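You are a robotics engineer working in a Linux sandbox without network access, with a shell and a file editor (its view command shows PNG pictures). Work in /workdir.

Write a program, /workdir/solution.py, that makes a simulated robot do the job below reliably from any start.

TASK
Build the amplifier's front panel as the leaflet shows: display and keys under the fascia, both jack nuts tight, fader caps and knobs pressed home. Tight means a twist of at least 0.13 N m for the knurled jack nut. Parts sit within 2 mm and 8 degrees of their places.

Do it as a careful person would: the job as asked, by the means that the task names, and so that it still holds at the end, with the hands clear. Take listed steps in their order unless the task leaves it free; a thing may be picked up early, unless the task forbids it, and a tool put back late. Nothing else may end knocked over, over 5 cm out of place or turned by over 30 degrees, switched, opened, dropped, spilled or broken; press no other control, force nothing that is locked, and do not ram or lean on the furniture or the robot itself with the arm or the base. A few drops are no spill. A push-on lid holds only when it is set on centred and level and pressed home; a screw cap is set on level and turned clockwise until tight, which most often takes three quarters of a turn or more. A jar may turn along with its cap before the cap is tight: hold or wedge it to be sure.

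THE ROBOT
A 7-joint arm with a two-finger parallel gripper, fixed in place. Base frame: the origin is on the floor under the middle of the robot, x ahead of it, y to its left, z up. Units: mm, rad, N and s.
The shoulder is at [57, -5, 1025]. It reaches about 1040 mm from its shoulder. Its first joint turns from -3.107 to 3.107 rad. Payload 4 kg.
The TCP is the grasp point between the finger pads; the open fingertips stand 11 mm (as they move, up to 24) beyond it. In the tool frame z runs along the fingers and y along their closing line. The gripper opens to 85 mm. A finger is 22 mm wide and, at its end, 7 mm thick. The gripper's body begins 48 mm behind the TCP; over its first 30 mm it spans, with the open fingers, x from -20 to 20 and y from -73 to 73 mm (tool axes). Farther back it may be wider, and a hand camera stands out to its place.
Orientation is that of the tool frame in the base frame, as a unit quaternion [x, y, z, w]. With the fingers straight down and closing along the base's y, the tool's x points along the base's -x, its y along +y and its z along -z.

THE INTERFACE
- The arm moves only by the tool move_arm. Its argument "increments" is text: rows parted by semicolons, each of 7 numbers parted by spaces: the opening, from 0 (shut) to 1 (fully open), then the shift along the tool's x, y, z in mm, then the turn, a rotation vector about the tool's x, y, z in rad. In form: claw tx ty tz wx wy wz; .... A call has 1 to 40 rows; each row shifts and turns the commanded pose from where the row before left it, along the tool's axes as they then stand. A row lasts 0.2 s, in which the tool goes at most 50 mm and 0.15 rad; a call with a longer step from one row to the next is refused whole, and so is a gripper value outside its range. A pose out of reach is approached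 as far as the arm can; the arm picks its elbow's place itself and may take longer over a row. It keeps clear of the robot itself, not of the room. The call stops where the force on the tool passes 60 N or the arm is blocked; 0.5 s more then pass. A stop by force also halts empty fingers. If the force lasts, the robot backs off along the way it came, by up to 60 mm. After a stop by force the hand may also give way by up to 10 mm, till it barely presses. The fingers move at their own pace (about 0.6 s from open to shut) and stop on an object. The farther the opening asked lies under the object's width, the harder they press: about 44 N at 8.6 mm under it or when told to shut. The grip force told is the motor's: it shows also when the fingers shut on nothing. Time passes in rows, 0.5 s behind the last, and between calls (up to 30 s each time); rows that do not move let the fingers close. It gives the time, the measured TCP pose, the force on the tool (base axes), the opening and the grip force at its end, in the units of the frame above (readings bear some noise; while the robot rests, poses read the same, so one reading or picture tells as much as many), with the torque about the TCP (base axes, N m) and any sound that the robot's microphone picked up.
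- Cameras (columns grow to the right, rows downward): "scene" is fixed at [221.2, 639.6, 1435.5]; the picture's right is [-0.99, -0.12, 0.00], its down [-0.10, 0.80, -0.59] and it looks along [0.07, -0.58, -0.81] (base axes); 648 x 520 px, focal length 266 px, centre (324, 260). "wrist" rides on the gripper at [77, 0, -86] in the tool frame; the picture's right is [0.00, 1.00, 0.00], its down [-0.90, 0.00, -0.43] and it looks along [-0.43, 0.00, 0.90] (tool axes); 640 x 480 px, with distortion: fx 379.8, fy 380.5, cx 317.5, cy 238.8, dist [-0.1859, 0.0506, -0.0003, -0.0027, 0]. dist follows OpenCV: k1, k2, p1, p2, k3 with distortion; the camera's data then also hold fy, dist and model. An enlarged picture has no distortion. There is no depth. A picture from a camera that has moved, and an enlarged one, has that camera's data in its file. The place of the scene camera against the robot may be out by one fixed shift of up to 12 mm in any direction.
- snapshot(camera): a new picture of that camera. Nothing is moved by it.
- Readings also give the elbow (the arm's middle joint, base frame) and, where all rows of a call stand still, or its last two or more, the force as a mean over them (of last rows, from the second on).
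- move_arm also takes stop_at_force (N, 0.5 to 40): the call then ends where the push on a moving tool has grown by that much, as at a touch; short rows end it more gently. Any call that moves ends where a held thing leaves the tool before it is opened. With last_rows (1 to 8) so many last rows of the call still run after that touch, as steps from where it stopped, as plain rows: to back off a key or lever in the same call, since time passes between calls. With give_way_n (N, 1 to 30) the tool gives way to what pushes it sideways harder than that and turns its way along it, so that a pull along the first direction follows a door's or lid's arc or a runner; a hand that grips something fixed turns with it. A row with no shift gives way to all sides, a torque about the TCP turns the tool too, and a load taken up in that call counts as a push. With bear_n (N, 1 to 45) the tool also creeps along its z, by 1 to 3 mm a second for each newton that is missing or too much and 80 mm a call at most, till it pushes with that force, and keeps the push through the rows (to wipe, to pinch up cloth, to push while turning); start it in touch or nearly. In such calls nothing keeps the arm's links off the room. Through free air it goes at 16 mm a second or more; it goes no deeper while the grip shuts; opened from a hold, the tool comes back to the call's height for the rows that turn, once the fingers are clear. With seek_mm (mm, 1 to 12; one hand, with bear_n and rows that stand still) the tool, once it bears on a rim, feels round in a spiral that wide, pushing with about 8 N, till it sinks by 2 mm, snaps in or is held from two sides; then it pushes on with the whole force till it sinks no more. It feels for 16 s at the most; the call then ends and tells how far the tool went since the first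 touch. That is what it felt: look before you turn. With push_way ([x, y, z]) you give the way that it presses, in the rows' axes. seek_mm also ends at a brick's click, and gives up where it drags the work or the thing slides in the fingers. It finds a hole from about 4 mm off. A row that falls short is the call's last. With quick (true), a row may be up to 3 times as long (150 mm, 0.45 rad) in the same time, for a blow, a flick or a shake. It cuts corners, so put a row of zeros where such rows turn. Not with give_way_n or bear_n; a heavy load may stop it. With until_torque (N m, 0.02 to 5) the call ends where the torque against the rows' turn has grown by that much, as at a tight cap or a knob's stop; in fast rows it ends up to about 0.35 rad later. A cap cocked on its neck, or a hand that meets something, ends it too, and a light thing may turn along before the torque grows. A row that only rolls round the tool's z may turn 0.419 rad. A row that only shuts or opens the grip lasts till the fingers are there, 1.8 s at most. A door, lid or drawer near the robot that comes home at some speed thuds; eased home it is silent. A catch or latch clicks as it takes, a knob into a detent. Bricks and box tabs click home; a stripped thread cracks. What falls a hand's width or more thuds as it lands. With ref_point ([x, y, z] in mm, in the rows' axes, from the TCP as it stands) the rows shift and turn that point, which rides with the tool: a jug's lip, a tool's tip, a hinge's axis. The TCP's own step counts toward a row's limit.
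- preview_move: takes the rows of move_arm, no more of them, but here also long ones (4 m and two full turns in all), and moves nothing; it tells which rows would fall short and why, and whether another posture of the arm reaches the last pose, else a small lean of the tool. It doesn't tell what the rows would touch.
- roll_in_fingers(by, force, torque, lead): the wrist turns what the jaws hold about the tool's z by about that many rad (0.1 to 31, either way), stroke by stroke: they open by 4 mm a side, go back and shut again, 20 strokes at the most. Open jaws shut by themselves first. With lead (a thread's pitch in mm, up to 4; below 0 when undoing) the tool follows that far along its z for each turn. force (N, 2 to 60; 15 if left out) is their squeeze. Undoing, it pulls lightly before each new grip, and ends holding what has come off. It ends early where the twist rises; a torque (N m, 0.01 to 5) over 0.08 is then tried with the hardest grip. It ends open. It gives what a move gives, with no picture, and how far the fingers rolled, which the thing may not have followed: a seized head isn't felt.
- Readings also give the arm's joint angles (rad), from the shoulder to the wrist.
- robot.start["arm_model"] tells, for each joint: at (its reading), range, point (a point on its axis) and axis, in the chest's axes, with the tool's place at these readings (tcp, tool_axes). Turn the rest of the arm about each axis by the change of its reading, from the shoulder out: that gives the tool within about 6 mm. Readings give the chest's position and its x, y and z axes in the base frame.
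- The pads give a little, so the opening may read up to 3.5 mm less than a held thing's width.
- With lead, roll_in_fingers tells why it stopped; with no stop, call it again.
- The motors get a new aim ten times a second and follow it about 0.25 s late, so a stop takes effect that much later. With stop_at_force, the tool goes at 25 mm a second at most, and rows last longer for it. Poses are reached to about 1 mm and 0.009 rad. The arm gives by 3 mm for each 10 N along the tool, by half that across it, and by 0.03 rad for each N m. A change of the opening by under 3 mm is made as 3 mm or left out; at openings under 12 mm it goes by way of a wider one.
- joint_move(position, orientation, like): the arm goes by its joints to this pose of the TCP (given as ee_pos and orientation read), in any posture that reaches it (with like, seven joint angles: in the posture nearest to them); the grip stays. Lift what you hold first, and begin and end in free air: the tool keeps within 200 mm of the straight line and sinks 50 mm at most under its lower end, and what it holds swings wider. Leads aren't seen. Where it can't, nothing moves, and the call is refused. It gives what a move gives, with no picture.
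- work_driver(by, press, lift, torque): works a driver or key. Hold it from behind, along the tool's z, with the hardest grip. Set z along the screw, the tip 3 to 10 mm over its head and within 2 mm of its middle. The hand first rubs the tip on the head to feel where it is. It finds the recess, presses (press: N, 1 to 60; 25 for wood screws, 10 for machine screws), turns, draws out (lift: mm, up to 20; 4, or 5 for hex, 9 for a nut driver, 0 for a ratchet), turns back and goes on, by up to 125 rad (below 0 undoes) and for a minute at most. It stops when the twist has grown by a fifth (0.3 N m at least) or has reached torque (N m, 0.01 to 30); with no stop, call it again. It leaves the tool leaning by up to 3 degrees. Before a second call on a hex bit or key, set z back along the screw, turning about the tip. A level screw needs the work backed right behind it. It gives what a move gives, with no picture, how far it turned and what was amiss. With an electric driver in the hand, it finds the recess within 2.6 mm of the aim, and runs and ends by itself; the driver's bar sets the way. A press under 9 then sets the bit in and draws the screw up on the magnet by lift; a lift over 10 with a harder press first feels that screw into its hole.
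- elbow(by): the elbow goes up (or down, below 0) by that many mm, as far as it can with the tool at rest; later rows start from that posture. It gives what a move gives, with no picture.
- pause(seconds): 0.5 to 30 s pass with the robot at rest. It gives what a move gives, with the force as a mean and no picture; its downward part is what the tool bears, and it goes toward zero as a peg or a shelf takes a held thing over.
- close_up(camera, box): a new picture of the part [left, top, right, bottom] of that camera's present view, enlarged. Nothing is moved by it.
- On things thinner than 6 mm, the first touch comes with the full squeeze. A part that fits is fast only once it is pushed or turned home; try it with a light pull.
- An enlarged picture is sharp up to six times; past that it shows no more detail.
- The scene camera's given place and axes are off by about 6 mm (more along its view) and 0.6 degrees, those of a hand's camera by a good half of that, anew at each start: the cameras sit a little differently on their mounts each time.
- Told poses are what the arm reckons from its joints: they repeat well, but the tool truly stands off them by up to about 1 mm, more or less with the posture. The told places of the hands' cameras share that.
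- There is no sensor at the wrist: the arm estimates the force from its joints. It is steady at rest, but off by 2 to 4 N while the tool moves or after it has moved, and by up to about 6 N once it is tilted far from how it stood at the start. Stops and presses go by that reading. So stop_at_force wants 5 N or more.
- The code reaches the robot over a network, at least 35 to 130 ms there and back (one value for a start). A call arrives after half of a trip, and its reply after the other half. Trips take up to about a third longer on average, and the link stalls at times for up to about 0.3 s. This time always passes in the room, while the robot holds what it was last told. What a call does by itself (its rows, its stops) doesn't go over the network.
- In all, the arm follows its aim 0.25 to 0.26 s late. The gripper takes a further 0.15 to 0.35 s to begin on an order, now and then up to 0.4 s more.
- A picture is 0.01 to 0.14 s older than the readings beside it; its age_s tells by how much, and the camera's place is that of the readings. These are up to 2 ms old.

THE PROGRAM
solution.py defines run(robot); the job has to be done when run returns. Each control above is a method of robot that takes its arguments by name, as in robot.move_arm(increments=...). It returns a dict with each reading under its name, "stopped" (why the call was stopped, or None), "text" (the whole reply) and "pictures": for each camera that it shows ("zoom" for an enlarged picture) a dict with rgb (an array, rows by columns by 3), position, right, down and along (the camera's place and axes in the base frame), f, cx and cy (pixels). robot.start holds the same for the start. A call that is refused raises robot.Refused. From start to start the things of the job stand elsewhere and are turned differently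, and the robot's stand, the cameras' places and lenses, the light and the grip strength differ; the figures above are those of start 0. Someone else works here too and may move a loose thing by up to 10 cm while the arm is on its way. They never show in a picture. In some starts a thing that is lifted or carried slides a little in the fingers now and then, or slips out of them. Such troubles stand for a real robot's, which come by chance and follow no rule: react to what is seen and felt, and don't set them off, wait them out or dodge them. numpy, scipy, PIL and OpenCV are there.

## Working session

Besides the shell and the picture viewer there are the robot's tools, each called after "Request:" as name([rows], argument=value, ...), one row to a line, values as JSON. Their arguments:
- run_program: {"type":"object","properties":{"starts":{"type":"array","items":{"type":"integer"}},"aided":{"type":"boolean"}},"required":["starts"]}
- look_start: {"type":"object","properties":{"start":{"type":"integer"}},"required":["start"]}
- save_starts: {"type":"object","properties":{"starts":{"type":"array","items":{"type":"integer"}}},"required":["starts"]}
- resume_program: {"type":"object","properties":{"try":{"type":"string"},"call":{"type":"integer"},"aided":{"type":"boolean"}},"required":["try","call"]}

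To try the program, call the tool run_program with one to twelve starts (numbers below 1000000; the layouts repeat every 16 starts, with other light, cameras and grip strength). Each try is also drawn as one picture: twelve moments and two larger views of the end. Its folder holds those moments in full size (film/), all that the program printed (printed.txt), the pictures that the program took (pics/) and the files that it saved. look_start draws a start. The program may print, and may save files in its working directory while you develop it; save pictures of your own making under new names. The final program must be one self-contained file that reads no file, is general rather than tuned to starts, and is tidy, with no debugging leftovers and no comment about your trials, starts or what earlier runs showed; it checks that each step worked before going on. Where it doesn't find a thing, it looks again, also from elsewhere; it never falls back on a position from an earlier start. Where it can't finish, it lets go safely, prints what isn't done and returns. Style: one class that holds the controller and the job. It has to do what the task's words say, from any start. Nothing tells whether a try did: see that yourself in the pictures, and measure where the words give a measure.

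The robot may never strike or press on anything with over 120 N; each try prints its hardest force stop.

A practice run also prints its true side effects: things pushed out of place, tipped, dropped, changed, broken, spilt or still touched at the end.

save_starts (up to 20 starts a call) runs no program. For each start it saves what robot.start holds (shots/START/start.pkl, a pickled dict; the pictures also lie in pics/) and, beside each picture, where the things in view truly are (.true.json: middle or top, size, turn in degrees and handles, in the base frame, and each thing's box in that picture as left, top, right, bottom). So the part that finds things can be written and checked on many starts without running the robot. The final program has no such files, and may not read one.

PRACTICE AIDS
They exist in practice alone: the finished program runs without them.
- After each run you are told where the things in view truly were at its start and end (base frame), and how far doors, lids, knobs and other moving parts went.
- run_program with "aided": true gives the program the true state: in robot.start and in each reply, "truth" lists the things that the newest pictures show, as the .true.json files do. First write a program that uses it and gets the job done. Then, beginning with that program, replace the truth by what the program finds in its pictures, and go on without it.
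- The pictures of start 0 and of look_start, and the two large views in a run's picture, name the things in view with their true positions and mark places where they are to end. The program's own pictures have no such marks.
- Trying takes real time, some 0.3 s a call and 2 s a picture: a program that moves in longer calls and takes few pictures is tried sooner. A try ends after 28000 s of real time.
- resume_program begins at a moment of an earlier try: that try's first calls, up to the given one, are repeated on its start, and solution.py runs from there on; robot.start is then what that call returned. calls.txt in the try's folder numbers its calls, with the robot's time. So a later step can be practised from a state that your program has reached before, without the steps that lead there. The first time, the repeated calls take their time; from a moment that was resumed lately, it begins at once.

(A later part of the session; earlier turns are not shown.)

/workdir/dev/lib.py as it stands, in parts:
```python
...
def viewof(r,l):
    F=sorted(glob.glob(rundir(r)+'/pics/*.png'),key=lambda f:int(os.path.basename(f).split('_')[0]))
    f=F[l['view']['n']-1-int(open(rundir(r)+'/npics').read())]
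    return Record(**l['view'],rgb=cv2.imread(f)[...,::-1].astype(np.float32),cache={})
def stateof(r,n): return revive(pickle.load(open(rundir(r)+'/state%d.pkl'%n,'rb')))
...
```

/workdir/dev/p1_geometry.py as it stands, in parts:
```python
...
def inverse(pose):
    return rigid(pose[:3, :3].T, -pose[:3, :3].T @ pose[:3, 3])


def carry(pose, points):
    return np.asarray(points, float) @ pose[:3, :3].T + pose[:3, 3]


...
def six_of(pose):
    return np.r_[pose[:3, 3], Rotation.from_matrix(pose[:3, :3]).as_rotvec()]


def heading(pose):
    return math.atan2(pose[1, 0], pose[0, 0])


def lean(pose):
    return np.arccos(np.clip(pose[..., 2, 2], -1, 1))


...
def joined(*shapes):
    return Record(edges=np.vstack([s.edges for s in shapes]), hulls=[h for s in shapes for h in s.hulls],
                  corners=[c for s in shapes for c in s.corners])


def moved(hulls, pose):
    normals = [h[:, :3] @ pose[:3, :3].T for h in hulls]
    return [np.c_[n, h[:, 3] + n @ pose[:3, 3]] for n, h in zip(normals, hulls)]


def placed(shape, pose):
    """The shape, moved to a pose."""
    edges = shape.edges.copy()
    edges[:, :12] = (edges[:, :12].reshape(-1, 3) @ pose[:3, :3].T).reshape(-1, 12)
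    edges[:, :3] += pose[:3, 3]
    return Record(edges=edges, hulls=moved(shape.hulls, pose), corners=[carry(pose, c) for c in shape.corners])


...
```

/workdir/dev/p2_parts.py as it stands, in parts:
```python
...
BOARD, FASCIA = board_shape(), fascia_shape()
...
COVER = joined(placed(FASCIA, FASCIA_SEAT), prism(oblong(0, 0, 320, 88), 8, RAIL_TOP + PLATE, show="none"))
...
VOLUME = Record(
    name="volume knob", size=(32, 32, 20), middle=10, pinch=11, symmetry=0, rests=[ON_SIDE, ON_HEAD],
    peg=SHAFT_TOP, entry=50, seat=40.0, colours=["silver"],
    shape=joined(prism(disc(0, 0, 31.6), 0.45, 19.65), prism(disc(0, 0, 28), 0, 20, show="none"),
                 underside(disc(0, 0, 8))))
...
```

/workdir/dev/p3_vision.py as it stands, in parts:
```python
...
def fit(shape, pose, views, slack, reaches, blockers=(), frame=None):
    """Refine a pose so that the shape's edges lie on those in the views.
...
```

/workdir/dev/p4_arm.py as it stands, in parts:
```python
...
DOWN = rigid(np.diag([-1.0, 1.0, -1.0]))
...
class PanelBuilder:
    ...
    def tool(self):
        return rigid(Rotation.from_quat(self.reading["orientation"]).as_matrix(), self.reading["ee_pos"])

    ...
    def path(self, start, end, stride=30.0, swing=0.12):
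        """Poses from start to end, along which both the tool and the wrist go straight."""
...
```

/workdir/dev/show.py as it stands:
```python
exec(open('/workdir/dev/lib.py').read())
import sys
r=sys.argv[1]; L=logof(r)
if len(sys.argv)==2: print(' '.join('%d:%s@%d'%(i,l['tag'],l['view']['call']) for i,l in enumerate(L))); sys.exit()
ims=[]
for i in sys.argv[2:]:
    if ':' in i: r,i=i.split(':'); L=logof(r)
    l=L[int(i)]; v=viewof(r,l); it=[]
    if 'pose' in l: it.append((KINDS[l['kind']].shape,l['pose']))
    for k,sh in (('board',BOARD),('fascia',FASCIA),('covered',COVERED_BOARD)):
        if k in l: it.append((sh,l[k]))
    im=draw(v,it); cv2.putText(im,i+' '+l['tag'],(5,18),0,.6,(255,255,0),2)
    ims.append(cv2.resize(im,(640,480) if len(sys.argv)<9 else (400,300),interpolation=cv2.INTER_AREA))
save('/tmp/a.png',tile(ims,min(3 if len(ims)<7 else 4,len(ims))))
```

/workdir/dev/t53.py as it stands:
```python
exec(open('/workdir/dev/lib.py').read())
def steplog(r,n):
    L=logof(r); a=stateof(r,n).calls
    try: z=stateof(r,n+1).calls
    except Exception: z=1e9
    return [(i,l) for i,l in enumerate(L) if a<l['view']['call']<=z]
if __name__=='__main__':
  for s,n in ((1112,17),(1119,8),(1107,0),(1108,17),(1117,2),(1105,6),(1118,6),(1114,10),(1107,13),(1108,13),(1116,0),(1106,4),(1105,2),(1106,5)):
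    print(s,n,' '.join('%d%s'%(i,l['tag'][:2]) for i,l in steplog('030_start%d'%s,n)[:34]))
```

Request:
run_program(starts=[1120,1121,1122,1123,1124,1125,1126,1127,1132,1133,1134,1135], aided=true)

```text
start 1120: the program ran to its end; ended at 1299 s after 844 calls; force stops 1, the hardest at 60 N; side effects: none; picture: runs/033_start1120/film.png
truly, at the start (base frame, mm): fascia plate middle [499.0, 289.0, 766.0], turned -39.0 degrees; display module middle [319.0, 229.0, 749.0], turned 131.0 degrees; fader cap middle [354.0, 311.0, 756.0], turned -3.0 degrees; fader cap middle [384.0, 283.0, 756.0], turned -75.0 degrees; fader cap middle [439.0, 215.0, 756.0], turned -35.0 degrees; fader cap middle [481.0, 181.0, 756.0], turned -43.0 degrees; fader cap middle [524.0, 146.0, 756.0], turned -39.0 degrees; tone knob middle [721.0, 204.0, 758.0], turned -39.0 degrees; tone knob middle [758.0, 148.0, 758.0], turned -39.0 degrees; tone knob middle [682.0, 133.0, 758.0], turned -39.0 degrees; volume knob middle [784.0, 250.0, 759.0], turned -39.0 degrees; blue job board middle [521.0, 316.0, 749.0], turned -39.0 degrees
truly, at the end (base frame, mm): fascia plate middle [581.0, 389.0, 802.0], turned -39.0 degrees; display module middle [539.0, 454.0, 783.0], turned -39.0 degrees; key cap middle [500.0, 485.0, 787.0], turned -129.0 degrees; key cap middle [504.0, 425.0, 787.0], turned -39.0 degrees; key cap middle [525.0, 408.0, 787.0], turned -39.0 degrees; key cap middle [545.0, 392.0, 787.0], turned -129.0 degrees; key cap middle [565.0, 375.0, 787.0], turned 141.0 degrees; knurled jack nut middle [657.0, 299.0, 792.0], turned -98.0 degrees; knurled jack nut middle [478.0, 446.0, 792.0], turned -52.0 degrees; fader cap middle [608.0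, 385.0, 796.0], turned -40.0 degrees; fader cap middle [592.0, 404.0, 796.0], turned 141.0 degrees; fader cap middle [631.0, 375.0, 796.0], turned -39.0 degrees; fader cap middle [654.0, 366.0, 796.0], turned -39.0 degrees; fader cap middle [579.0, 426.0, 796.0], turned -39.0 degrees; tone knob middle [588.0, 356.0, 799.0], turned -39.0 degrees; tone knob middle [611.0, 337.0, 799.0], turned -54.0 degrees
The front panel is built.

start 1121: the program ran to its end; ended at 1648 s after 986 calls; force stops 1, the hardest at 60 N; side effects: none; picture: runs/033_start1121/film.png
truly, at the start (base frame, mm): fascia plate middle [544.0, 237.0, 766.0], turned -40.0 degrees; display module middle [291.0, 271.0, 752.0], turned 126.0 degrees; key cap middle [402.0, 551.0, 758.0], turned -45.0 degrees; key cap middle [440.0, 519.0, 758.0], turned -40.0 degrees; key cap middle [466.0, 498.0, 758.0], turned -21.0 degrees; key cap middle [386.0, 492.0, 758.0], turned -45.0 degrees; key cap middle [434.0, 465.0, 758.0], turned -169.0 degrees; knurled jack nut middle [320.0, 437.0, 753.0], turned -40.0 degrees; knurled jack nut middle [379.0, 387.0, 753.0], turned 72.0 degrees; fader cap middle [386.0, 254.0, 756.0], turned 59.0 degrees; fader cap middle [428.0, 214.0, 756.0], turned -23.0 degrees; fader cap middle [483.0, 164.0, 756.0], turned -36.0 degrees; fader cap middle [525.0, 129.0, 756.0], turned -44.0 degrees; fader cap middle [568.0, 94.0, 756.0], turned -40.0 degrees; tone knob middle [765.0, 151.0, 758.0], turned -40.0 degrees; tone knob middle [785.0, 97.0, 758.0], turned 142.0 degrees
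truly, at the end (base frame, mm): fascia plate middle [629.0, 337.0, 802.0], turned -40.0 degrees; display module middle [586.0, 401.0, 783.0], turned -40.0 degrees; key cap middle [547.0, 434.0, 787.0], turned -130.0 degrees; key cap middle [551.0, 373.0, 787.0], turned -130.0 degrees; key cap middle [571.0, 356.0, 787.0], turned -130.0 degrees; key cap middle [591.0, 340.0, 787.0], turned -130.0 degrees; key cap middle [611.0, 323.0, 787.0], turned 140.0 degrees; knurled jack nut middle [525.0, 395.0, 792.0], turned -81.0 degrees; knurled jack nut middle [703.0, 246.0, 792.0], turned 29.0 degrees; fader cap middle [654.0, 333.0, 796.0], turned -40.0 degrees; fader cap middle [677.0, 323.0, 796.0], turned -40.0 degrees; fader cap middle [701.0, 314.0, 796.0], turned -40.0 degrees; fader cap middle [639.0, 352.0, 796.0], turned -40.0 degrees; fader cap middle [626.0, 373.0, 796.0], turned -39.0 degrees; tone knob middle [634.0, 304.0, 799.0], turned -39.0 degrees; tone knob middle [657.0, 285.0, 799.0], turned 129.0 degrees
The front panel is built.

start 1122: the program ran to its end; ended at 1088 s after 762 calls; force stops 0; side effects: none; picture: runs/033_start1122/film.png
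truly, at the start (base frame, mm): fascia plate middle [312.0, 455.0, 766.0], turned 2.0 degrees; display module middle [-50.0, 437.0, 753.0], turned 45.0 degrees; key cap middle [-3.0, 594.0, 758.0], turned -3.0 degrees; key cap middle [47.0, 596.0, 758.0], turned 2.0 degrees; key cap middle [97.0, 598.0, 758.0], turned 7.0 degrees; key cap middle [24.0, 540.0, 758.0], turned -3.0 degrees; key cap middle [74.0, 542.0, 758.0], turned 2.0 degrees; knurled jack nut middle [12.0, 455.0, 753.0], turned 2.0 degrees; knurled jack nut middle [69.0, 445.0, 753.0], turned 61.0 degrees; fader cap middle [220.0, 361.0, 756.0], turned -16.0 degrees; fader cap middle [260.0, 358.0, 756.0], turned 2.0 degrees; fader cap middle [303.0, 365.0, 756.0], turned -86.0 degrees; fader cap middle [370.0, 362.0, 756.0], turned -2.0 degrees; fader cap middle [425.0, 364.0, 756.0], turned 2.0 degrees; tone knob middle [534.0, 537.0, 758.0], turned 2.0 degrees; tone knob middle [600.0, 520.0, 758.0], turned 2.0 degrees
truly, at the end (base frame, mm): fascia plate middle [308.0, 586.0, 802.0], turned 2.0 degrees; display module middle [233.0, 605.0, 783.0], turned 2.0 degrees; key cap middle [183.0, 603.0, 787.0], turned -88.0 degrees; key cap middle [227.0, 561.0, 787.0], turned 2.0 degrees; key cap middle [253.0, 561.0, 787.0], turned 1.0 degrees; key cap middle [278.0, 562.0, 787.0], turned -88.0 degrees; key cap middle [304.0, 563.0, 787.0], turned -88.0 degrees; knurled jack nut middle [424.0, 567.0, 792.0], turned -45.0 degrees; knurled jack nut middle [193.0, 560.0, 792.0], turned 35.0 degrees; fader cap middle [306.0, 603.0, 796.0], turned 2.0 degrees; fader cap middle [330.0, 599.0, 796.0], turned 1.0 degrees; fader cap middle [354.0, 607.0, 796.0], turned -179.0 degrees; fader cap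 middle [378.0, 616.0, 796.0], turned 2.0 degrees; fader cap middle [282.0, 610.0, 796.0], turned 2.0 degrees; tone knob middle [334.0, 564.0, 799.0], turned 17.0 degrees; tone knob middle [364.0, 565.0, 799.0], turned -12.0 degrees
The front panel is built.

start 1123: the program ran to its end; ended at 1392 s after 875 calls; force stops 0; side effects: none; picture: runs/033_start1123/film.png
truly, at the start (base frame, mm): fascia plate middle [607.0, 174.0, 766.0], turned -44.0 degrees; display module middle [542.0, 551.0, 747.0], turned 103.0 degrees; key cap middle [498.0, 487.0, 758.0], turned 8.0 degrees; key cap middle [524.0, 462.0, 758.0], turned -44.0 degrees; key cap middle [560.0, 428.0, 758.0], turned -39.0 degrees; key cap middle [448.0, 446.0, 758.0], turned -3.0 degrees; key cap middle [504.0, 405.0, 758.0], turned -44.0 degrees; knurled jack nut middle [399.0, 405.0, 753.0], turned 112.0 degrees; knurled jack nut middle [445.0, 344.0, 753.0], turned -44.0 degrees; fader cap middle [462.0, 182.0, 756.0], turned -48.0 degrees; fader cap middle [501.0, 144.0, 756.0], turned -44.0 degrees; fader cap middle [531.0, 118.0, 756.0], turned -104.0 degrees; fader cap middle [581.0, 67.0, 756.0], turned -48.0 degrees; fader cap middle [620.0, 29.0, 756.0], turned -44.0 degrees; tone knob middle [821.0, 72.0, 758.0], turned -44.0 degrees; tone knob middle [854.0, 12.0, 758.0], turned -44.0 degrees
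truly, at the end (base frame, mm): fascia plate middle [698.0, 267.0, 802.0], turned -44.0 degrees; display module middle [660.0, 335.0, 783.0], turned -44.0 degrees; key cap middle [624.0, 369.0, 787.0], turned -44.0 degrees; key cap middle [623.0, 309.0, 787.0], turned 46.0 degrees; key cap middle [642.0, 290.0, 787.0], turned -44.0 degrees; key cap middle [661.0, 272.0, 787.0], turned -134.0 degrees; key cap middle [679.0, 254.0, 787.0], turned -134.0 degrees; knurled jack nut middle [599.0, 332.0, 792.0], turned 85.0 degrees; knurled jack nut middle [766.0, 171.0, 792.0], turned -109.0 degrees; fader cap middle [768.0, 238.0, 796.0], turned 136.0 degrees; fader cap middle [745.0, 249.0, 796.0], turned -44.0 degrees; fader cap middle [723.0, 261.0, 796.0], turned 136.0 degrees; fader cap middle [709.0, 281.0, 796.0], turned -44.0 degrees; fader cap middle [698.0, 304.0, 796.0], turned -44.0 degrees; tone knob middle [701.0, 234.0, 799.0], turned -43.0 degrees; tone knob middle [723.0, 213.0, 799.0], turned -58.0 degrees
The front panel is built.

start 1124: the program ran to its end; ended at 1348 s after 944 calls; force stops 0; side effects: none; picture: runs/033_start1124/film.png
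truly, at the start (base frame, mm): fascia plate middle [581.0, 187.0, 766.0], turned -47.0 degrees; display module middle [370.0, 185.0, 747.0], turned -39.0 degrees; key cap middle [480.0, 517.0, 758.0], turned -52.0 degrees; key cap middle [514.0, 480.0, 758.0], turned -47.0 degrees; key cap middle [548.0, 443.0, 758.0], turned -42.0 degrees; key cap middle [457.0, 461.0, 758.0], turned -52.0 degrees; key cap middle [492.0, 406.0, 758.0], turned 148.0 degrees; knurled jack nut middle [385.0, 414.0, 753.0], turned -47.0 degrees; knurled jack nut middle [429.0, 367.0, 753.0], turned -47.0 degrees; fader cap middle [436.0, 203.0, 756.0], turned -51.0 degrees; fader cap middle [474.0, 163.0, 756.0], turned -47.0 degrees; fader cap middle [511.0, 123.0, 756.0], turned -43.0 degrees; fader cap middle [548.0, 82.0, 756.0], turned -51.0 degrees; fader cap middle [566.0, 48.0, 756.0], turned -157.0 degrees; tone knob middle [789.0, 73.0, 758.0], turned -47.0 degrees; tone knob middle [830.0, -2.0, 758.0], turned 22.0 degrees
truly, at the end (base frame, mm): fascia plate middle [678.0, 276.0, 802.0], turned -47.0 degrees; display module middle [644.0, 345.0, 783.0], turned -47.0 degrees; key cap middle [609.0, 382.0, 787.0], turned -137.0 degrees; key cap middle [606.0, 321.0, 787.0], turned -47.0 degrees; key cap middle [623.0, 302.0, 787.0], turned -47.0 degrees; key cap middle [641.0, 283.0, 787.0], turned -137.0 degrees; key cap middle [659.0, 264.0, 787.0], turned 42.0 degrees; knurled jack nut middle [583.0, 346.0, 792.0], turned -90.0 degrees; knurled jack nut middle [740.0, 176.0, 792.0], turned -101.0 degrees; fader cap middle [680.0, 312.0, 796.0], turned -47.0 degrees; fader cap middle [690.0, 289.0, 796.0], turned -48.0 degrees; fader cap middle [703.0, 268.0,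 796.0], turned -47.0 degrees; fader cap middle [746.0, 243.0, 796.0], turned -47.0 degrees; fader cap middle [724.0, 255.0, 796.0], turned 133.0 degrees; tone knob middle [679.0, 242.0, 799.0], turned -47.0 degrees; tone knob middle [700.0, 220.0, 799.0], turned 7.0 degrees
The front panel is built.

start 1125: the program ran to its end; ended at 1120 s after 746 calls; force stops 0; side effects: none; picture: runs/033_start1125/film.png
truly, at the start (base frame, mm): fascia plate middle [529.0, 132.0, 766.0], turned -51.0 degrees; display module middle [383.0, 434.0, 758.0], turned 31.0 degrees; key cap middle [448.0, 466.0, 758.0], turned -56.0 degrees; key cap middle [480.0, 428.0, 758.0], turned -51.0 degrees; key cap middle [512.0, 389.0, 758.0], turned -46.0 degrees; key cap middle [422.0, 412.0, 758.0], turned -56.0 degrees; key cap middle [453.0, 374.0, 758.0], turned -51.0 degrees; knurled jack nut middle [346.0, 370.0, 753.0], turned -51.0 degrees; knurled jack nut middle [380.0, 334.0, 753.0], turned 22.0 degrees; fader cap middle [386.0, 156.0, 756.0], turned -55.0 degrees; fader cap middle [421.0, 114.0, 756.0], turned -51.0 degrees; fader cap middle [456.0, 71.0, 756.0], turned -47.0 degrees; fader cap middle [491.0, 29.0, 756.0], turned -55.0 degrees; fader cap middle [519.0, 5.0, 756.0], turned 154.0 degrees; tone knob middle [730.0, 6.0, 758.0], turned -51.0 degrees; tone knob middle [756.0, -57.0, 758.0], turned -51.0 degrees
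truly, at the end (base frame, mm): fascia plate middle [630.0, 215.0, 802.0], turned -51.0 degrees; display module middle [600.0, 285.0, 783.0], turned -51.0 degrees; key cap middle [568.0, 324.0, 787.0], turned -140.0 degrees; key cap middle [561.0, 264.0, 787.0], turned -50.0 degrees; key cap middle [578.0, 244.0, 787.0], turned -50.0 degrees; key cap middle [594.0, 224.0, 787.0], turned -140.0 degrees; key cap middle [611.0, 204.0, 787.0], turned -140.0 degrees; knurled jack nut middle [539.0, 290.0, 792.0], turned -93.0 degrees; knurled jack nut middle [687.0, 111.0, 792.0], turned -23.0 degrees; fader cap middle [634.0, 250.0, 796.0], turned -51.0 degrees; fader cap middle [643.0, 227.0, 796.0], turned -51.0 degrees; fader cap middle [655.0, 205.0, 796.0], turned -51.0 degrees; fader cap middle [675.0, 191.0, 796.0], turned -51.0 degrees; fader cap middle [697.0, 177.0, 796.0], turned 129.0 degrees; tone knob middle [630.0, 180.0, 799.0], turned -36.0 degrees; tone knob middle [649.0, 157.0, 799.0], turned -66.0 degrees
The front panel is built.

start 1126: the program ran to its end; ended at 1092 s after 756 calls; force stops 0; side effects: none; picture: runs/033_start1126/film.png
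truly, at the start (base frame, mm): fascia plate middle [318.0, 400.0, 766.0], turned -6.0 degrees; display module middle [108.0, 304.0, 758.0], turned -156.0 degrees; key cap middle [27.0, 583.0, 758.0], turned -11.0 degrees; key cap middle [76.0, 578.0, 758.0], turned -6.0 degrees; key cap middle [126.0, 572.0, 758.0], turned -1.0 degrees; key cap middle [45.0, 526.0, 758.0], turned -11.0 degrees; key cap middle [79.0, 517.0, 758.0], turned 81.0 degrees; knurled jack nut middle [21.0, 443.0, 753.0], turned -6.0 degrees; knurled jack nut middle [86.0, 436.0, 753.0], turned -6.0 degrees; fader cap middle [198.0, 317.0, 756.0], turned -10.0 degrees; fader cap middle [253.0, 311.0, 756.0], turned -6.0 degrees; fader cap middle [307.0, 305.0, 756.0], turned -2.0 degrees; fader cap middle [362.0, 299.0, 756.0], turned -10.0 degrees; fader cap middle [417.0, 293.0, 756.0], turned -6.0 degrees; tone knob middle [550.0, 449.0, 758.0], turned -6.0 degrees; tone knob middle [605.0, 429.0, 758.0], turned 80.0 degrees
truly, at the end (base frame, mm): fascia plate middle [332.0, 530.0, 802.0], turned -6.0 degrees; display module middle [262.0, 560.0, 783.0], turned -6.0 degrees; key cap middle [212.0, 565.0, 787.0], turned -96.0 degrees; key cap middle [249.0, 517.0, 787.0], turned -6.0 degrees; key cap middle [275.0, 514.0, 787.0], turned -6.0 degrees; key cap middle [300.0, 511.0, 787.0], turned 174.0 degrees; key cap middle [326.0, 508.0, 787.0], turned -6.0 degrees; knurled jack nut middle [446.0, 495.0, 792.0], turned -64.0 degrees; knurled jack nut middle [215.0, 521.0, 792.0], turned -28.0 degrees; fader cap middle [406.0, 550.0, 796.0], turned -6.0 degrees; fader cap middle [382.0, 544.0, 796.0], turned -6.0 degrees; fader cap middle [357.0, 540.0, 796.0], turned -6.0 degrees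; fader cap middle [334.0, 548.0, 796.0], turned -6.0 degrees; fader cap middle [311.0, 558.0, 796.0], turned -6.0 degrees; tone knob middle [356.0, 505.0, 799.0], turned 9.0 degrees; tone knob middle [386.0, 502.0, 799.0], turned 63.0 degrees
The front panel is built.

start 1127: the program ran to its end; ended at 1254 s after 851 calls; force stops 0; side effects: none; picture: runs/033_start1127/film.png
truly, at the start (base frame, mm): fascia plate middle [564.0, 163.0, 766.0], turned -42.0 degrees; display module middle [358.0, 157.0, 753.0], turned -70.0 degrees; key cap middle [432.0, 482.0, 758.0], turned -47.0 degrees; key cap middle [469.0, 448.0, 758.0], turned -42.0 degrees; key cap middle [507.0, 415.0, 758.0], turned -37.0 degrees; key cap middle [414.0, 424.0, 758.0], turned -47.0 degrees; key cap middle [451.0, 391.0, 758.0], turned -42.0 degrees; knurled jack nut middle [346.0, 370.0, 753.0], turned -42.0 degrees; knurled jack nut middle [377.0, 337.0, 753.0], turned -75.0 degrees; fader cap middle [433.0, 156.0, 756.0], turned -116.0 degrees; fader cap middle [483.0, 128.0, 756.0], turned 128.0 degrees; fader cap middle [500.0, 92.0, 756.0], turned -38.0 degrees; fader cap middle [542.0, 56.0, 756.0], turned -46.0 degrees; fader cap middle [589.0, 34.0, 756.0], turned -41.0 degrees; tone knob middle [782.0, 70.0, 758.0], turned -42.0 degrees; tone knob middle [817.0, 12.0, 758.0], turned -42.0 degrees
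truly, at the end (base frame, mm): fascia plate middle [650.0, 261.0, 802.0], turned -42.0 degrees; display module middle [610.0, 326.0, 783.0], turned -42.0 degrees; key cap middle [573.0, 360.0, 787.0], turned -133.0 degrees; key cap middle [575.0, 299.0, 787.0], turned -43.0 degrees; key cap middle [594.0, 282.0, 787.0], turned -42.0 degrees; key cap middle [613.0, 264.0, 787.0], turned -132.0 degrees; key cap middle [633.0, 247.0, 787.0], turned -132.0 degrees; knurled jack nut middle [722.0, 167.0, 792.0], turned -86.0 degrees; knurled jack nut middle [549.0, 322.0, 792.0], turned -103.0 degrees; fader cap middle [662.0, 275.0, 796.0], turned 137.0 degrees; fader cap middle [699.0, 244.0, 796.0], turned 138.0 degrees; fader cap middle [676.0, 255.0, 796.0], turned -42.0 degrees; fader cap middle [722.0, 234.0, 796.0], turned -43.0 degrees; fader cap middle [649.0, 297.0, 796.0], turned -43.0 degrees; tone knob middle [655.0, 227.0, 799.0], turned -27.0 degrees; tone knob middle [678.0, 207.0, 799.0], turned -56.0 degrees
The front panel is built.

start 1132: the program ran to its end; ended at 1136 s after 742 calls; force stops 0; side effects: none; picture: runs/033_start1132/film.png
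truly, at the start (base frame, mm): fascia plate middle [382.0, -298.0, 766.0], turned 82.0 degrees; display module middle [245.0, -17.0, 752.0], turned 145.0 degrees; key cap middle [530.0, 30.0, 758.0], turned -95.0 degrees; key cap middle [530.0, -20.0, 758.0], turned -90.0 degrees; key cap middle [531.0, -70.0, 758.0], turned -85.0 degrees; key cap middle [475.0, 4.0, 758.0], turned -95.0 degrees; key cap middle [476.0, -46.0, 758.0], turned -90.0 degrees; knurled jack nut middle [390.0, 19.0, 753.0], turned -90.0 degrees; knurled jack nut middle [381.0, -52.0, 753.0], turned 112.0 degrees; fader cap middle [287.0, -172.0, 756.0], turned -94.0 degrees; fader cap middle [287.0, -227.0, 756.0], turned -90.0 degrees; fader cap middle [270.0, -296.0, 756.0], turned -122.0 degrees; fader cap middle [288.0, -337.0, 756.0], turned -94.0 degrees; fader cap middle [289.0, -392.0, 756.0], turned -90.0 degrees; tone knob middle [460.0, -506.0, 758.0], turned -90.0 degrees; tone knob middle [440.0, -571.0, 758.0], turned -90.0 degrees
truly, at the end (base frame, mm): fascia plate middle [514.0, -281.0, 802.0], turned -89.0 degrees; display module middle [535.0, -207.0, 783.0], turned -90.0 degrees; key cap middle [535.0, -157.0, 787.0], turned -180.0 degrees; key cap middle [491.0, -199.0, 787.0], turned -90.0 degrees; key cap middle [491.0, -225.0, 787.0], turned -90.0 degrees; key cap middle [491.0, -251.0, 787.0], turned -180.0 degrees; key cap middle [492.0, -277.0, 787.0], turned -180.0 degrees; knurled jack nut middle [491.0, -165.0, 792.0], turned -110.0 degrees; knurled jack nut middle [493.0, -397.0, 792.0], turned 67.0 degrees; fader cap middle [542.0, -352.0, 796.0], turned -90.0 degrees; fader cap middle [534.0, -328.0, 796.0], turned -89.0 degrees; fader cap middle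 [527.0, -304.0, 796.0], turned -89.0 degrees; fader cap middle [532.0, -280.0, 796.0], turned -90.0 degrees; fader cap middle [539.0, -256.0, 796.0], turned -89.0 degrees; tone knob middle [492.0, -307.0, 799.0], turned -75.0 degrees; tone knob middle [492.0, -337.0, 799.0], turned -89.0 degrees
The front panel is built.

start 1133: the program ran to its end; ended at 1540 s after 978 calls; force stops 0; side effects: none; picture: runs/033_start1133/film.png
truly, at the start (base frame, mm): fascia plate middle [540.0, 156.0, 766.0], turned -49.0 degrees; display module middle [263.0, 257.0, 752.0], turned -120.0 degrees; key cap middle [451.0, 489.0, 758.0], turned -54.0 degrees; key cap middle [484.0, 451.0, 758.0], turned -49.0 degrees; key cap middle [517.0, 413.0, 758.0], turned -44.0 degrees; key cap middle [426.0, 434.0, 758.0], turned -54.0 degrees; key cap middle [459.0, 397.0, 758.0], turned -49.0 degrees; knurled jack nut middle [352.0, 378.0, 753.0], turned 153.0 degrees; knurled jack nut middle [394.0, 341.0, 753.0], turned -49.0 degrees; fader cap middle [396.0, 178.0, 756.0], turned -53.0 degrees; fader cap middle [432.0, 136.0, 756.0], turned -49.0 degrees; fader cap middle [468.0, 94.0, 756.0], turned -45.0 degrees; fader cap middle [485.0, 45.0, 756.0], turned 47.0 degrees; fader cap middle [540.0, 11.0, 756.0], turned -49.0 degrees; tone knob middle [743.0, 35.0, 758.0], turned -49.0 degrees; tone knob middle [746.0, -24.0, 758.0], turned 84.0 degrees
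truly, at the end (base frame, mm): fascia plate middle [639.0, 241.0, 802.0], turned -49.0 degrees; display module middle [607.0, 312.0, 783.0], turned -49.0 degrees; key cap middle [575.0, 350.0, 787.0], turned 131.0 degrees; key cap middle [569.0, 289.0, 787.0], turned -49.0 degrees; key cap middle [586.0, 270.0, 787.0], turned -49.0 degrees; key cap middle [603.0, 250.0, 787.0], turned -139.0 degrees; key cap middle [620.0, 230.0, 787.0], turned -139.0 degrees; knurled jack nut middle [547.0, 315.0, 792.0], turned 109.0 degrees; knurled jack nut middle [698.0, 139.0, 792.0], turned -95.0 degrees; fader cap middle [642.0, 277.0, 796.0], turned -49.0 degrees; fader cap middle [706.0, 206.0, 796.0], turned -49.0 degrees; fader cap middle [652.0, 254.0, 796.0], turned -49.0 degrees; fader cap middle [664.0, 233.0, 796.0], turned -49.0 degrees; fader cap middle [685.0, 219.0, 796.0], turned -49.0 degrees; tone knob middle [639.0, 207.0, 799.0], turned -48.0 degrees; tone knob middle [659.0, 185.0, 799.0], turned 58.0 degrees
The front panel is built.

start 1134: the program ran to its end; ended at 1765 s after 1218 calls; force stops 0; side effects: none; picture: runs/033_start1134/film.png
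truly, at the start (base frame, mm): fascia plate middle [574.0, 240.0, 766.0], turned -45.0 degrees; display module middle [305.0, 324.0, 754.0], turned 67.0 degrees; key cap middle [477.0, 572.0, 758.0], turned -125.0 degrees; key cap middle [495.0, 530.0, 758.0], turned -45.0 degrees; key cap middle [531.0, 495.0, 758.0], turned -40.0 degrees; key cap middle [455.0, 512.0, 758.0], turned 82.0 degrees; key cap middle [474.0, 473.0, 758.0], turned -45.0 degrees; knurled jack nut middle [368.0, 459.0, 753.0], turned -45.0 degrees; knurled jack nut middle [434.0, 418.0, 753.0], turned -86.0 degrees; fader cap middle [439.0, 260.0, 756.0], turned -48.0 degrees; fader cap middle [465.0, 242.0, 756.0], turned -79.0 degrees; fader cap middle [507.0, 173.0, 756.0], turned -41.0 degrees; fader cap middle [546.0, 134.0, 756.0], turned -49.0 degrees; fader cap middle [578.0, 111.0, 756.0], turned 36.0 degrees; tone knob middle [787.0, 135.0, 758.0], turned -45.0 degrees; tone knob middle [827.0, 63.0, 758.0], turned 7.0 degrees
truly, at the end (base frame, mm): fascia plate middle [668.0, 333.0, 802.0], turned -45.0 degrees; display module middle [630.0, 401.0, 783.0], turned -45.0 degrees; key cap middle [594.0, 436.0, 787.0], turned 135.0 degrees; key cap middle [593.0, 375.0, 787.0], turned -45.0 degrees; key cap middle [612.0, 357.0, 787.0], turned -45.0 degrees; key cap middle [630.0, 339.0, 787.0], turned -45.0 degrees; key cap middle [649.0, 320.0, 787.0], turned -135.0 degrees; knurled jack nut middle [569.0, 399.0, 792.0], turned -72.0 degrees; knurled jack nut middle [734.0, 236.0, 792.0], turned -143.0 degrees; fader cap middle [667.0, 369.0, 796.0], turned -45.0 degrees; fader cap middle [679.0, 346.0, 796.0], turned 135.0 degrees; fader cap middle [737.0, 303.0, 796.0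], turned 135.0 degrees; fader cap middle [692.0, 326.0, 796.0], turned -45.0 degrees; fader cap middle [714.0, 314.0, 796.0], turned 135.0 degrees; tone knob middle [670.0, 299.0, 799.0], turned -44.0 degrees; tone knob middle [691.0, 278.0, 799.0], turned -6.0 degrees
The front panel is built.

start 1135: the program ran to its end; ended at 1216 s after 754 calls; force stops 0; side effects: none; picture: runs/033_start1135/film.png
truly, at the start (base frame, mm): fascia plate middle [414.0, -176.0, 766.0], turned -86.0 degrees; display module middle [442.0, 177.0, 753.0], turned -110.0 degrees; key cap middle [541.0, 144.0, 758.0], turned -91.0 degrees; key cap middle [544.0, 94.0, 758.0], turned -86.0 degrees; key cap middle [548.0, 45.0, 758.0], turned -81.0 degrees; key cap middle [488.0, 115.0, 758.0], turned -91.0 degrees; key cap middle [492.0, 65.0, 758.0], turned -86.0 degrees; knurled jack nut middle [391.0, 138.0, 753.0], turned 21.0 degrees; knurled jack nut middle [398.0, 47.0, 753.0], turned 87.0 degrees; fader cap middle [315.0, -47.0, 756.0], turned 175.0 degrees; fader cap middle [331.0, -108.0, 756.0], turned 33.0 degrees; fader cap middle [328.0, -168.0, 756.0], turned -61.0 degrees; fader cap middle [342.0, -276.0, 756.0], turned 86.0 degrees; tone knob middle [506.0, -395.0, 758.0], turned -86.0 degrees; tone knob middle [491.0, -461.0, 758.0], turned -86.0 degrees; tone knob middle [413.0, -414.0, 758.0], turned -154.0 degrees
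truly, at the end (base frame, mm): fascia plate middle [545.0, -165.0, 802.0], turned -86.0 degrees; display module middle [562.0, -91.0, 783.0], turned -86.0 degrees; key cap middle [558.0, -41.0, 787.0], turned -176.0 degrees; key cap middle [517.0, -86.0, 787.0], turned -86.0 degrees; key cap middle [519.0, -112.0, 787.0], turned -86.0 degrees; key cap middle [521.0, -138.0, 787.0], turned -176.0 degrees; key cap middle [523.0, -164.0, 787.0], turned -176.0 degrees; knurled jack nut middle [532.0, -283.0, 792.0], turned -39.0 degrees; knurled jack nut middle [515.0, -52.0, 792.0], turned 58.0 degrees; fader cap middle [563.0, -164.0, 796.0], turned 94.0 degrees; fader cap middle [560.0, -188.0, 796.0], turned -86.0 degrees; fader cap middle [578.0, -235.0, 796.0], turned -86.0 degrees; fader cap middle [569.0, -212.0, 796.0], turned 94.0 degrees; fader cap middle [569.0, -139.0, 796.0], turned 94.0 degrees; tone knob middle [525.0, -194.0, 799.0], turned -70.0 degrees; tone knob middle [527.0, -224.0, 799.0], turned -101.0 degrees
The front panel is built.
```

```bash
cd /workdir && python dev/brief.py 033 | cut -c1-700
```

```text
#### 033_start1120
0 display c30: d.62 [no plan] plan13.23 t.46 g66.0 h.50/60 p0.8/7 ~ d.65 [no plan] plan7.26 ~ t.63 g66.0 h.69/107 p1.3/4 ~ d.87 plan3.73 t.83 g66.0 h.68/94 p4.2/14 chk.71/4.7 [** call 122 move_arm stopped in row 3: the force on the tool passed its limit at 60 N (the readings are from after the stop); the commanded pose is no] p4.6/16 chk.72/0.0
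6 fascia c273: g7.6 [** call 281 move_arm stopped in row 6: the held thing left the tool; the commanded pose is now the measured one w 0.0 [366.7, 363.9, 851.8]] s.50 SURVEY g7.6 p0.8/8 s.91 SURVEY
17 volume c786: t.72 g31.6 h.47/25 p5.4/-0 p1.1/19 chk.62/1.3 p2.0/32 [HARD True] [astray [-0.33 0.09 11. -0.85 1.83 -2.66] [0.515, 1] chk.47/0.1
#### 033_start1121
0 display c30: d.78 [no plan] plan5.26 t.88 g66.0 h.71/110 p0.4/6 d.72 plan2.23 t.88 g66.0 [** call 71 move_arm stopped in row 11: the held thing left the tool; the commanded pose is now the measured one heard: thud w 0.0 [618.0, 236.4, 873.3] SURVEY new.00 new.64 new.10 ~ d.75 [no plan] plan13.00 ~ t.53 g66.0 ~ [** call 109 move_arm None heard: thud w 54.8 [661.1, 29.0, 938.6]] [** call 110 joint_move the held thing left the tool; the commanded pose is now the measured one w 23.2 [661.3, 29.0, 938.9]] ~ SURVEY new.84 new.64 new.10 ~ d.71 [no plan] plan12.61 t.69 g22.3 h.54/57 p1.2/6 d.76 [no plan] plan10.44 ~ t.67 [** call 169 move_arm stopped in row 5: the force on the tool changed by as m
6 fascia c415: s.52 SURVEY g7.6 p0.9/8 s.90 SURVEY
17 volume c933: t.63 g31.6 h.53/28 p6.8/1 p1.9/19 chk.77/1.7 p1.9/32! chk.62/-0.2
#### 033_start1122
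0 display c30: [astray [ 1.64 1.33 -5.1 5.23 -59.09 4.45] [1.386, ] ~ [** REFUSED joint_move it found no way there; nothing moved] [astray [ 10.96 1.5 -26.15 4.88 -33.27 3.52] [1.182] d.82 t.91 g22.0 h.76/93 p4.1/21 p0.1/20! ~ chk.81/0.3
6 fascia c212: g7.6 p0.4/12 s.93 SURVEY
17 volume c704: t.62 g32.1 h.52/27 p7.2/0 p1.7/19 chk.66/0.7 p0.8/30! chk.59/-0.4
#### 033_start1123
0 display c30: d.75 [no plan] plan8.24 t.82 g66.1 h.86/119 p0.1/8 d.76 plan4.57 t.84 g66.1 h.62/86 p4.4/14 chk.79/3.8 p0.1/11! chk.79/0.1
5 red c215: t.88 g14.0 [** call 226 move_arm stopped in row 3: the held thing left the tool; the commanded pose is now the measured one w 0.0 [496.6, 486.5, 806.2]] SURVEY new.22 ~ tum.33/1.99 t.87 g14.0 h.95/69 p1.1/1 p-0.1/10! chk.75/0.2
6 fascia c278: g7.7 p0.7/9 s.92 SURVEY
12 fader c619: t.99 g16.1 [** call 630 move_arm stopped in row 3: the held thing left the tool; the commanded pose is now the measured one w 0.0 [498.2, 146.0, 802.0]] SURVEY new.43 new.19 ~ tum.90/0.01 ~ t.99 g16.1 h.91/78 p2.4/1 p1.3/22! chk.82/0.3
17 volume c822: t.69 g31.1 h.62/20 p7.4/1 p1.3/18 chk.70/0.4 p2.1/27! chk.52/-0.2
#### 033_start1124
0 display c30: d.73 [no plan] plan7.93 t.81 g65.9 h.78/122 p-0.1/6 d.82 plan4.58 ~ t.59 g65.9 ~ h.90/99 p3.3/15 chk.52/5.5 p1.4/16! chk.80/0.1
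6 fascia c259: g7.6 p0.3/10 s.92 SURVEY
17 volume c779: t.67 g31.5 h.55/28 p14.0/12 h.63/32 p14.0/10 p13.9/11 p13.9/10 p13.9/11 p13.8/10 p13.8/10 p13.9/10 h.69/35 p13.8/9 p13.8/11 p13.8/11 p3.1/0 p0.7/19 chk.64/1.2 p3.4/33 [** call 939 move_arm stopped in row 10: the arm was blocked; the commanded pose is now the measured one w 0.0 [764.0, 205.3, 835.2]] [HARD True] chk.55/-0.0
#### 033_start1125
6 fascia c200: g7.5 p0.9/11 ~ s.94 SURVEY
17 volume c694: t.65 g32.0 h.46/25 p7.2/0 p1.5/20 chk.61/1.4 p1.5/25! chk.68/0.1
#### 033_start1126
0 display c30: d.88 t.89 g65.9 h.64/86 p4.4/20 chk.74/4.3 p-0.0/23! chk.75/0.1
6 fascia c223: g7.6 p0.6/8 s.91 SURVEY
17 volume c702: t.84 g32.1 h.59/33 p7.0/1 p1.6/19 chk.77/1.3 p0.6/32! chk.68/0.6
#### 033_start1127
6 fascia c197: g7.7 p0.9/10 s.89 SURVEY PANEL.43 g7.7 p0.5/13 s.89 ~ SURVEY PANEL.43 g7.7 p0.4/11 ~ s.69 SURVEY
17 volume c797: t.65 g31.9 h.69/37 p7.7/1 p1.8/18 chk.70/1.9 p2.6/29! chk.64/0.2
#### 033_start1132
6 fascia c199: g7.6 p0.7/8 s.95 ~ SURVEY
17 volume c690: t.76 g31.5 h.75/42 p7.3/-1 p2.1/20 chk.73/1.7 p0.7/31! chk.61/0.8
#### 033_start1133
0 display c30: d.79 plan2.54 t.81 g65.9 h.67/92 p3.8/19 chk.75/4.2 p0.5/16! chk.72/0.2
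5 red c184: t.73 g14.0 [** call 194 move_arm stopped in row 4: the held thing left the tool; the commanded pose is now the measured one w 0.0 [457.5, 481.8, 876.1]] SURVEY new.23 ~ tum.33/2.98 t.75 g14.0 [** call 229 move_arm stopped in row 13: the held thing left the tool; the commanded pose is now the measured one w 0.0 [536.8, 393.0, 874.5]] SURVEY new.98 new.23 tum.78/0.02 t.81 g14.0 h.91/68 p1.7/1 p0.5/11! chk.69/0.3
6 fascia c274: g7.6 p0.6/10 ~ s.94 SURVEY
13 fader c640: t.99 g15.9 [** call 650 move_arm stopped in row 9: the held thing left the tool; the commanded pose is now the measured one heard: thud w 0.0 [611.1, 202.7, 875.2] SURVEY new.99 new.21 ~ tum.98/1.58 [no plan] plan6.41 t.93 g15.9 [** call 681 move_arm stopped in row 14: the held thing left the tool; the commanded pose is now the measured one heard: thud w 0.0 [578.6, 128.1, 874.] SURVEY new.96 new.22 ~ tum.81/3.13 [no plan] plan10.90 t.95 g15.9 h.74/43 p-0.3/6 tum.90/3.13 [no plan] plan9.93 t.93 g11.9 h.67/35 p0.6/7 tum.89/1.57 [no plan] plan5.75 ~ t.86 g11.9 h.78/65 p0.4/6 t.88 g15.9 h.87/69 p2.0/1 p0.8/19! chk.76/0.3
15 green c850: t.88 g18.1 h.25/20 [SLID] p12.6/9 h.80/65 p4.2/-0 p-1.0/16! chk.88/0.9
17 volume c925: t.78 g31.6 h.62/34 p7.7/-1 p1.8/19 chk.66/0.9 p1.5/25! chk.70/0.5
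#### 033_start1134
6 fascia c208: s.49 SURVEY g7.6 p0.5/10 s.95 SURVEY
12 fader c591: t.93 g15.8 [** call 601 move_arm stopped in row 9: the held thing left the tool; the commanded pose is now the measured one heard: thud w 0.0 [638.7, 202.7, 874.9] SURVEY new.99 new.36 new.20 ~ tum.87/1.57 [no plan] plan8.20 t.94 g15.8 h.86/71 p0.6/7 tum.94/1.58 [no plan] plan7.05 t.94 g15.8 h.88/74 p0.2/6 t.91 g15.8 h.91/78 p3.9/-0 p0.3/17! chk.72/0.4
17 volume c837: t.68 g31.7 h.46/22 p14.9/11 h.45/22 p14.8/11 p14.8/10 p14.8/10 p14.9/10 p14.7/10 p14.7/11 p14.9/9 h.59/29 p14.8/10 p14.6/9 p13.2/10 p9.0/10 p9.0/18 chk.15/-1.0 SURVEY new.52 new.36 new.29 tum.62/0.03 t.53 g32.0 h.64/34 p14.5/10 h.52/28 p13.9/10 p13.6/9 p13.9/10 p13.8/10 p13.7/11 p14.0/11 p13.1/10 h.28/15 p13.5/10 p13.1/10 p13.1/10 p13.1/10 p13.9/9 p13.5/10 p13.1/9 h.31/17 p2.4/5 t.72 g31.7 h.57/30 p2.9/1 p1.6/19 chk.63/1.1 p2.4/33 [** call 1213 move_arm stopped in row 10: the arm was blocked; the commanded pose is now the measured one w 0.0 [755.8, 265.6, 835.8]] [HARD True] chk.65/-0.3
#### 033_start1135
0 display c30: d.69 [no plan] plan11.51 t.32 d.70 [no plan] plan10.70 t.39 d.67 [no plan] plan10.79 t.37 d.68 plan3.83 t.61 g22.1 h.45/58 p3.4/15 p-2.2/20! chk.75/0.6
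6 fascia c229: g7.6 p0.7/9 ~ s.90 SURVEY
```

```bash
cd /workdir && for s in 1124 1134; do echo "## $s"; awk '/^== 17/{f=1} f' runs/033_start$s/notes.txt | grep -E "plan|panel|held|check|grip" | head -12 | cut -c1-200; done; python - <<'E'
exec(open('/workdir/dev/t53.py').read().split("if __name__")[0])
for s in (1124,1134):
    print(s,' '.join('%d%s'%(i,l['tag'][:2]) for i,l in steplog('033_start%d'%s,17)[:60]))
for d in sorted(glob.glob('/workdir/runs/033_*')):
    r=os.path.basename(d); b=stateof(r,17); SL=steplog(r,17)
    for (i,h),(j,l) in zip(SL,SL[1:]):
        if l['tag']=='panel' and h['tag']=='held':
            v=viewof(r,l); P=l['covered']; bl=moved(VOLUME.shape.hulls,h['pose'])+moved(COVER.hulls,P)
            sh=joined(BOARD,*[placed(k.shape,s) for k,s in b.mounted])
            g=fit(sh,P,[v],(0.4,0.4,0,0,0,0),(1.5,1,.7),bl)
            print(r,j,'cover vs prior',carry(inverse(b.panel)@P,(112,19,55))-(112,19,55),'controls vs cover',six_of(inverse(P)@g.pose)[:2],g.count,'%.2f'%g.support,'tool yaw %.0f lean %.2f'%(57.3*heading(inverse(b.panel)@v.tool),lean(v.tool@DOWN))); break
E
```

```text
## 1124
  plan 1.31 32 lean 0.35 0.35 roll 0.11 -0.50 tip [-0.68  0.    9.06] to [112.  19.  40.]
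  grip 31.5 [-0.35 -0.    0.95  0.   -2.99  0.  ] [-1.6, -0.1, 0.9]
  held 0.55/28 0.48/24 0.56/18 [ 0.18  0.15  0.3  -0.1  -0.53  0.88]
  panel 0.80 52 [ 2.59  1.11  0.13 -0.06 -0.28  0.3 ]
  held 0.63/32 0.63/32 0.50/16 [ 0.08  0.01  0.12 -0.62 -1.35  0.3 ]
  panel 0.75 46 [ 0.43  0.41  0.01 -0.16  0.06  0.56]
  held 0.69/35 0.69/35 0.56/18 [ 0.06  0.13  0.09  0.01 -0.72  1.41]
  panel 0.75 47 [ 0.24  0.14  0.04 -0.11 -0.08  0.58]
  panel 0.80 47 [-2.57 -0.04  0.2  -0.65 -0.85  0.32]
  check 0.64 [-0.08 -0.05  1.17  1.46 -1.07  0.11]
  panel 0.83 52 [ 0.83  0.6   0.26 -0.88 -0.98  0.25]
  check 0.55 [-0.05  0.03 -0.03 -0.43 -0.67  0.31]
## 1134
  plan 1.44 32 lean 0.35 0.35 roll 0.08 -0.54 tip [-0.68  0.    9.06] to [112.  19.  40.]
  grip 31.7 [ 0.06  0.   -0.1   0.   -0.15 -0.  ] [-0.8, -0.8, 1.8]
  held 0.46/22 0.52/25 0.69/22 [-0.07  0.09  0.05  0.65  1.31  0.13]
  panel 0.78 47 [ 2.75  0.96  0.01 -0.04 -0.12  0.9 ]
  held 0.45/22 0.51/25 0.53/17 [-0.05 -0.01  0.03 -0.03  1.13 -0.03]
  panel 0.79 46 [ 0.43 -0.23  0.02 -0.06  0.01  0.35]
  held 0.59/29 0.59/29 0.84/27 [ 0.09 -0.02  0.06  0.67 -1.98 -0.21]
  panel 0.84 49 [-0.13  0.33 -0.   -0.21 -0.01  0.74]
  panel 0.67 39 [ 0.56 -0.26  0.16 -0.48 -0.67 -0.65]
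  check 0.15 [-0.01  0.01 -1.04 -0.21 -0.21 -0.03]
  plan 0.89 32 lean 0.19 0.17 roll -0.70 -0.41 tip [-0.35  0.    9.02] to [112.  19.  40.]
  grip 32.0 [-0.23 -0.   -0.18 -0.   -2.54 -0.  ] [-1.0, -0.1, 3.1]
1124 144wi 145cl 146ta 147he 148pa 149he 150pa 151he 152pa 153pa 154ch 155pa 156ch
1134 173wi 174cl 175ta 176he 177pa 178he 179pa 180he 181pa 182pa 183ch 184su 185su 186su 187su 188su 189su 190su 191tu 192tu 193tu 194ta 195he 196pa 197he 198pa 199he 200pa 201he 202wi 203cl 204ta 205he 206pa 207pa 208ch 209pa 210ch
033_start1120 165 cover vs prior [ 0.28  0.68 -0.  ] controls vs cover [-0.54 -0.46] 130 0.71 tool yaw 45 lean 0.17
033_start1121 199 cover vs prior [0.96 1.4  0.03] controls vs cover [-0.15  0.01] 88 0.49 tool yaw 45 lean 0.26
033_start1122 141 cover vs prior [0.11 0.94 0.15] controls vs cover [-0.37 -0.47] 129 0.84 tool yaw 45 lean 0.26
033_start1123 172 cover vs prior [-0.16  0.67  0.01] controls vs cover [-0.14 -0.54] 45 0.60 tool yaw 45 lean 0.43
033_start1124 148 cover vs prior [2.57 1.14 0.16] controls vs cover [ 0.05 -0.16] 57 0.39 tool yaw 45 lean 0.34
033_start1125 141 cover vs prior [-0.2   0.78  0.01] controls vs cover [-0.08 -0.51] 124 0.73 tool yaw 45 lean 0.18
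033_start1126 143 cover vs prior [-0.31  0.3   0.36] controls vs cover [-0.14 -0.39] 156 0.56 tool yaw 15 lean 0.00
033_start1127 169 cover vs prior [-0.6   1.07  0.06] controls vs cover [-0.12 -0.34] 153 0.83 tool yaw 45 lean 0.26
033_start1132 142 cover vs prior [0.26 0.74 0.16] controls vs cover [-0.44 -0.66] 282 0.63 tool yaw 15 lean 0.01
033_start1133 212 cover vs prior [-0.07  0.56  0.  ] controls vs cover [-0.25 -0.23] 79 0.48 tool yaw 45 lean 0.18
033_start1134 177 cover vs prior [2.73 1.06 0.02] controls vs cover [ 0.   -0.12] 42 0.33 tool yaw 45 lean 0.35
033_start1135 151 cover vs prior [-0.74 -0.05  0.12] controls vs cover [-0.12 -0.31] 267 0.66 tool yaw 15 lean 0.00
```

```bash
cd /workdir && python dev/show.py 033_start1124 147 148 033_start1134:176 177 033_start1123:172 033_start1121:199
```

```text
(no output)
```

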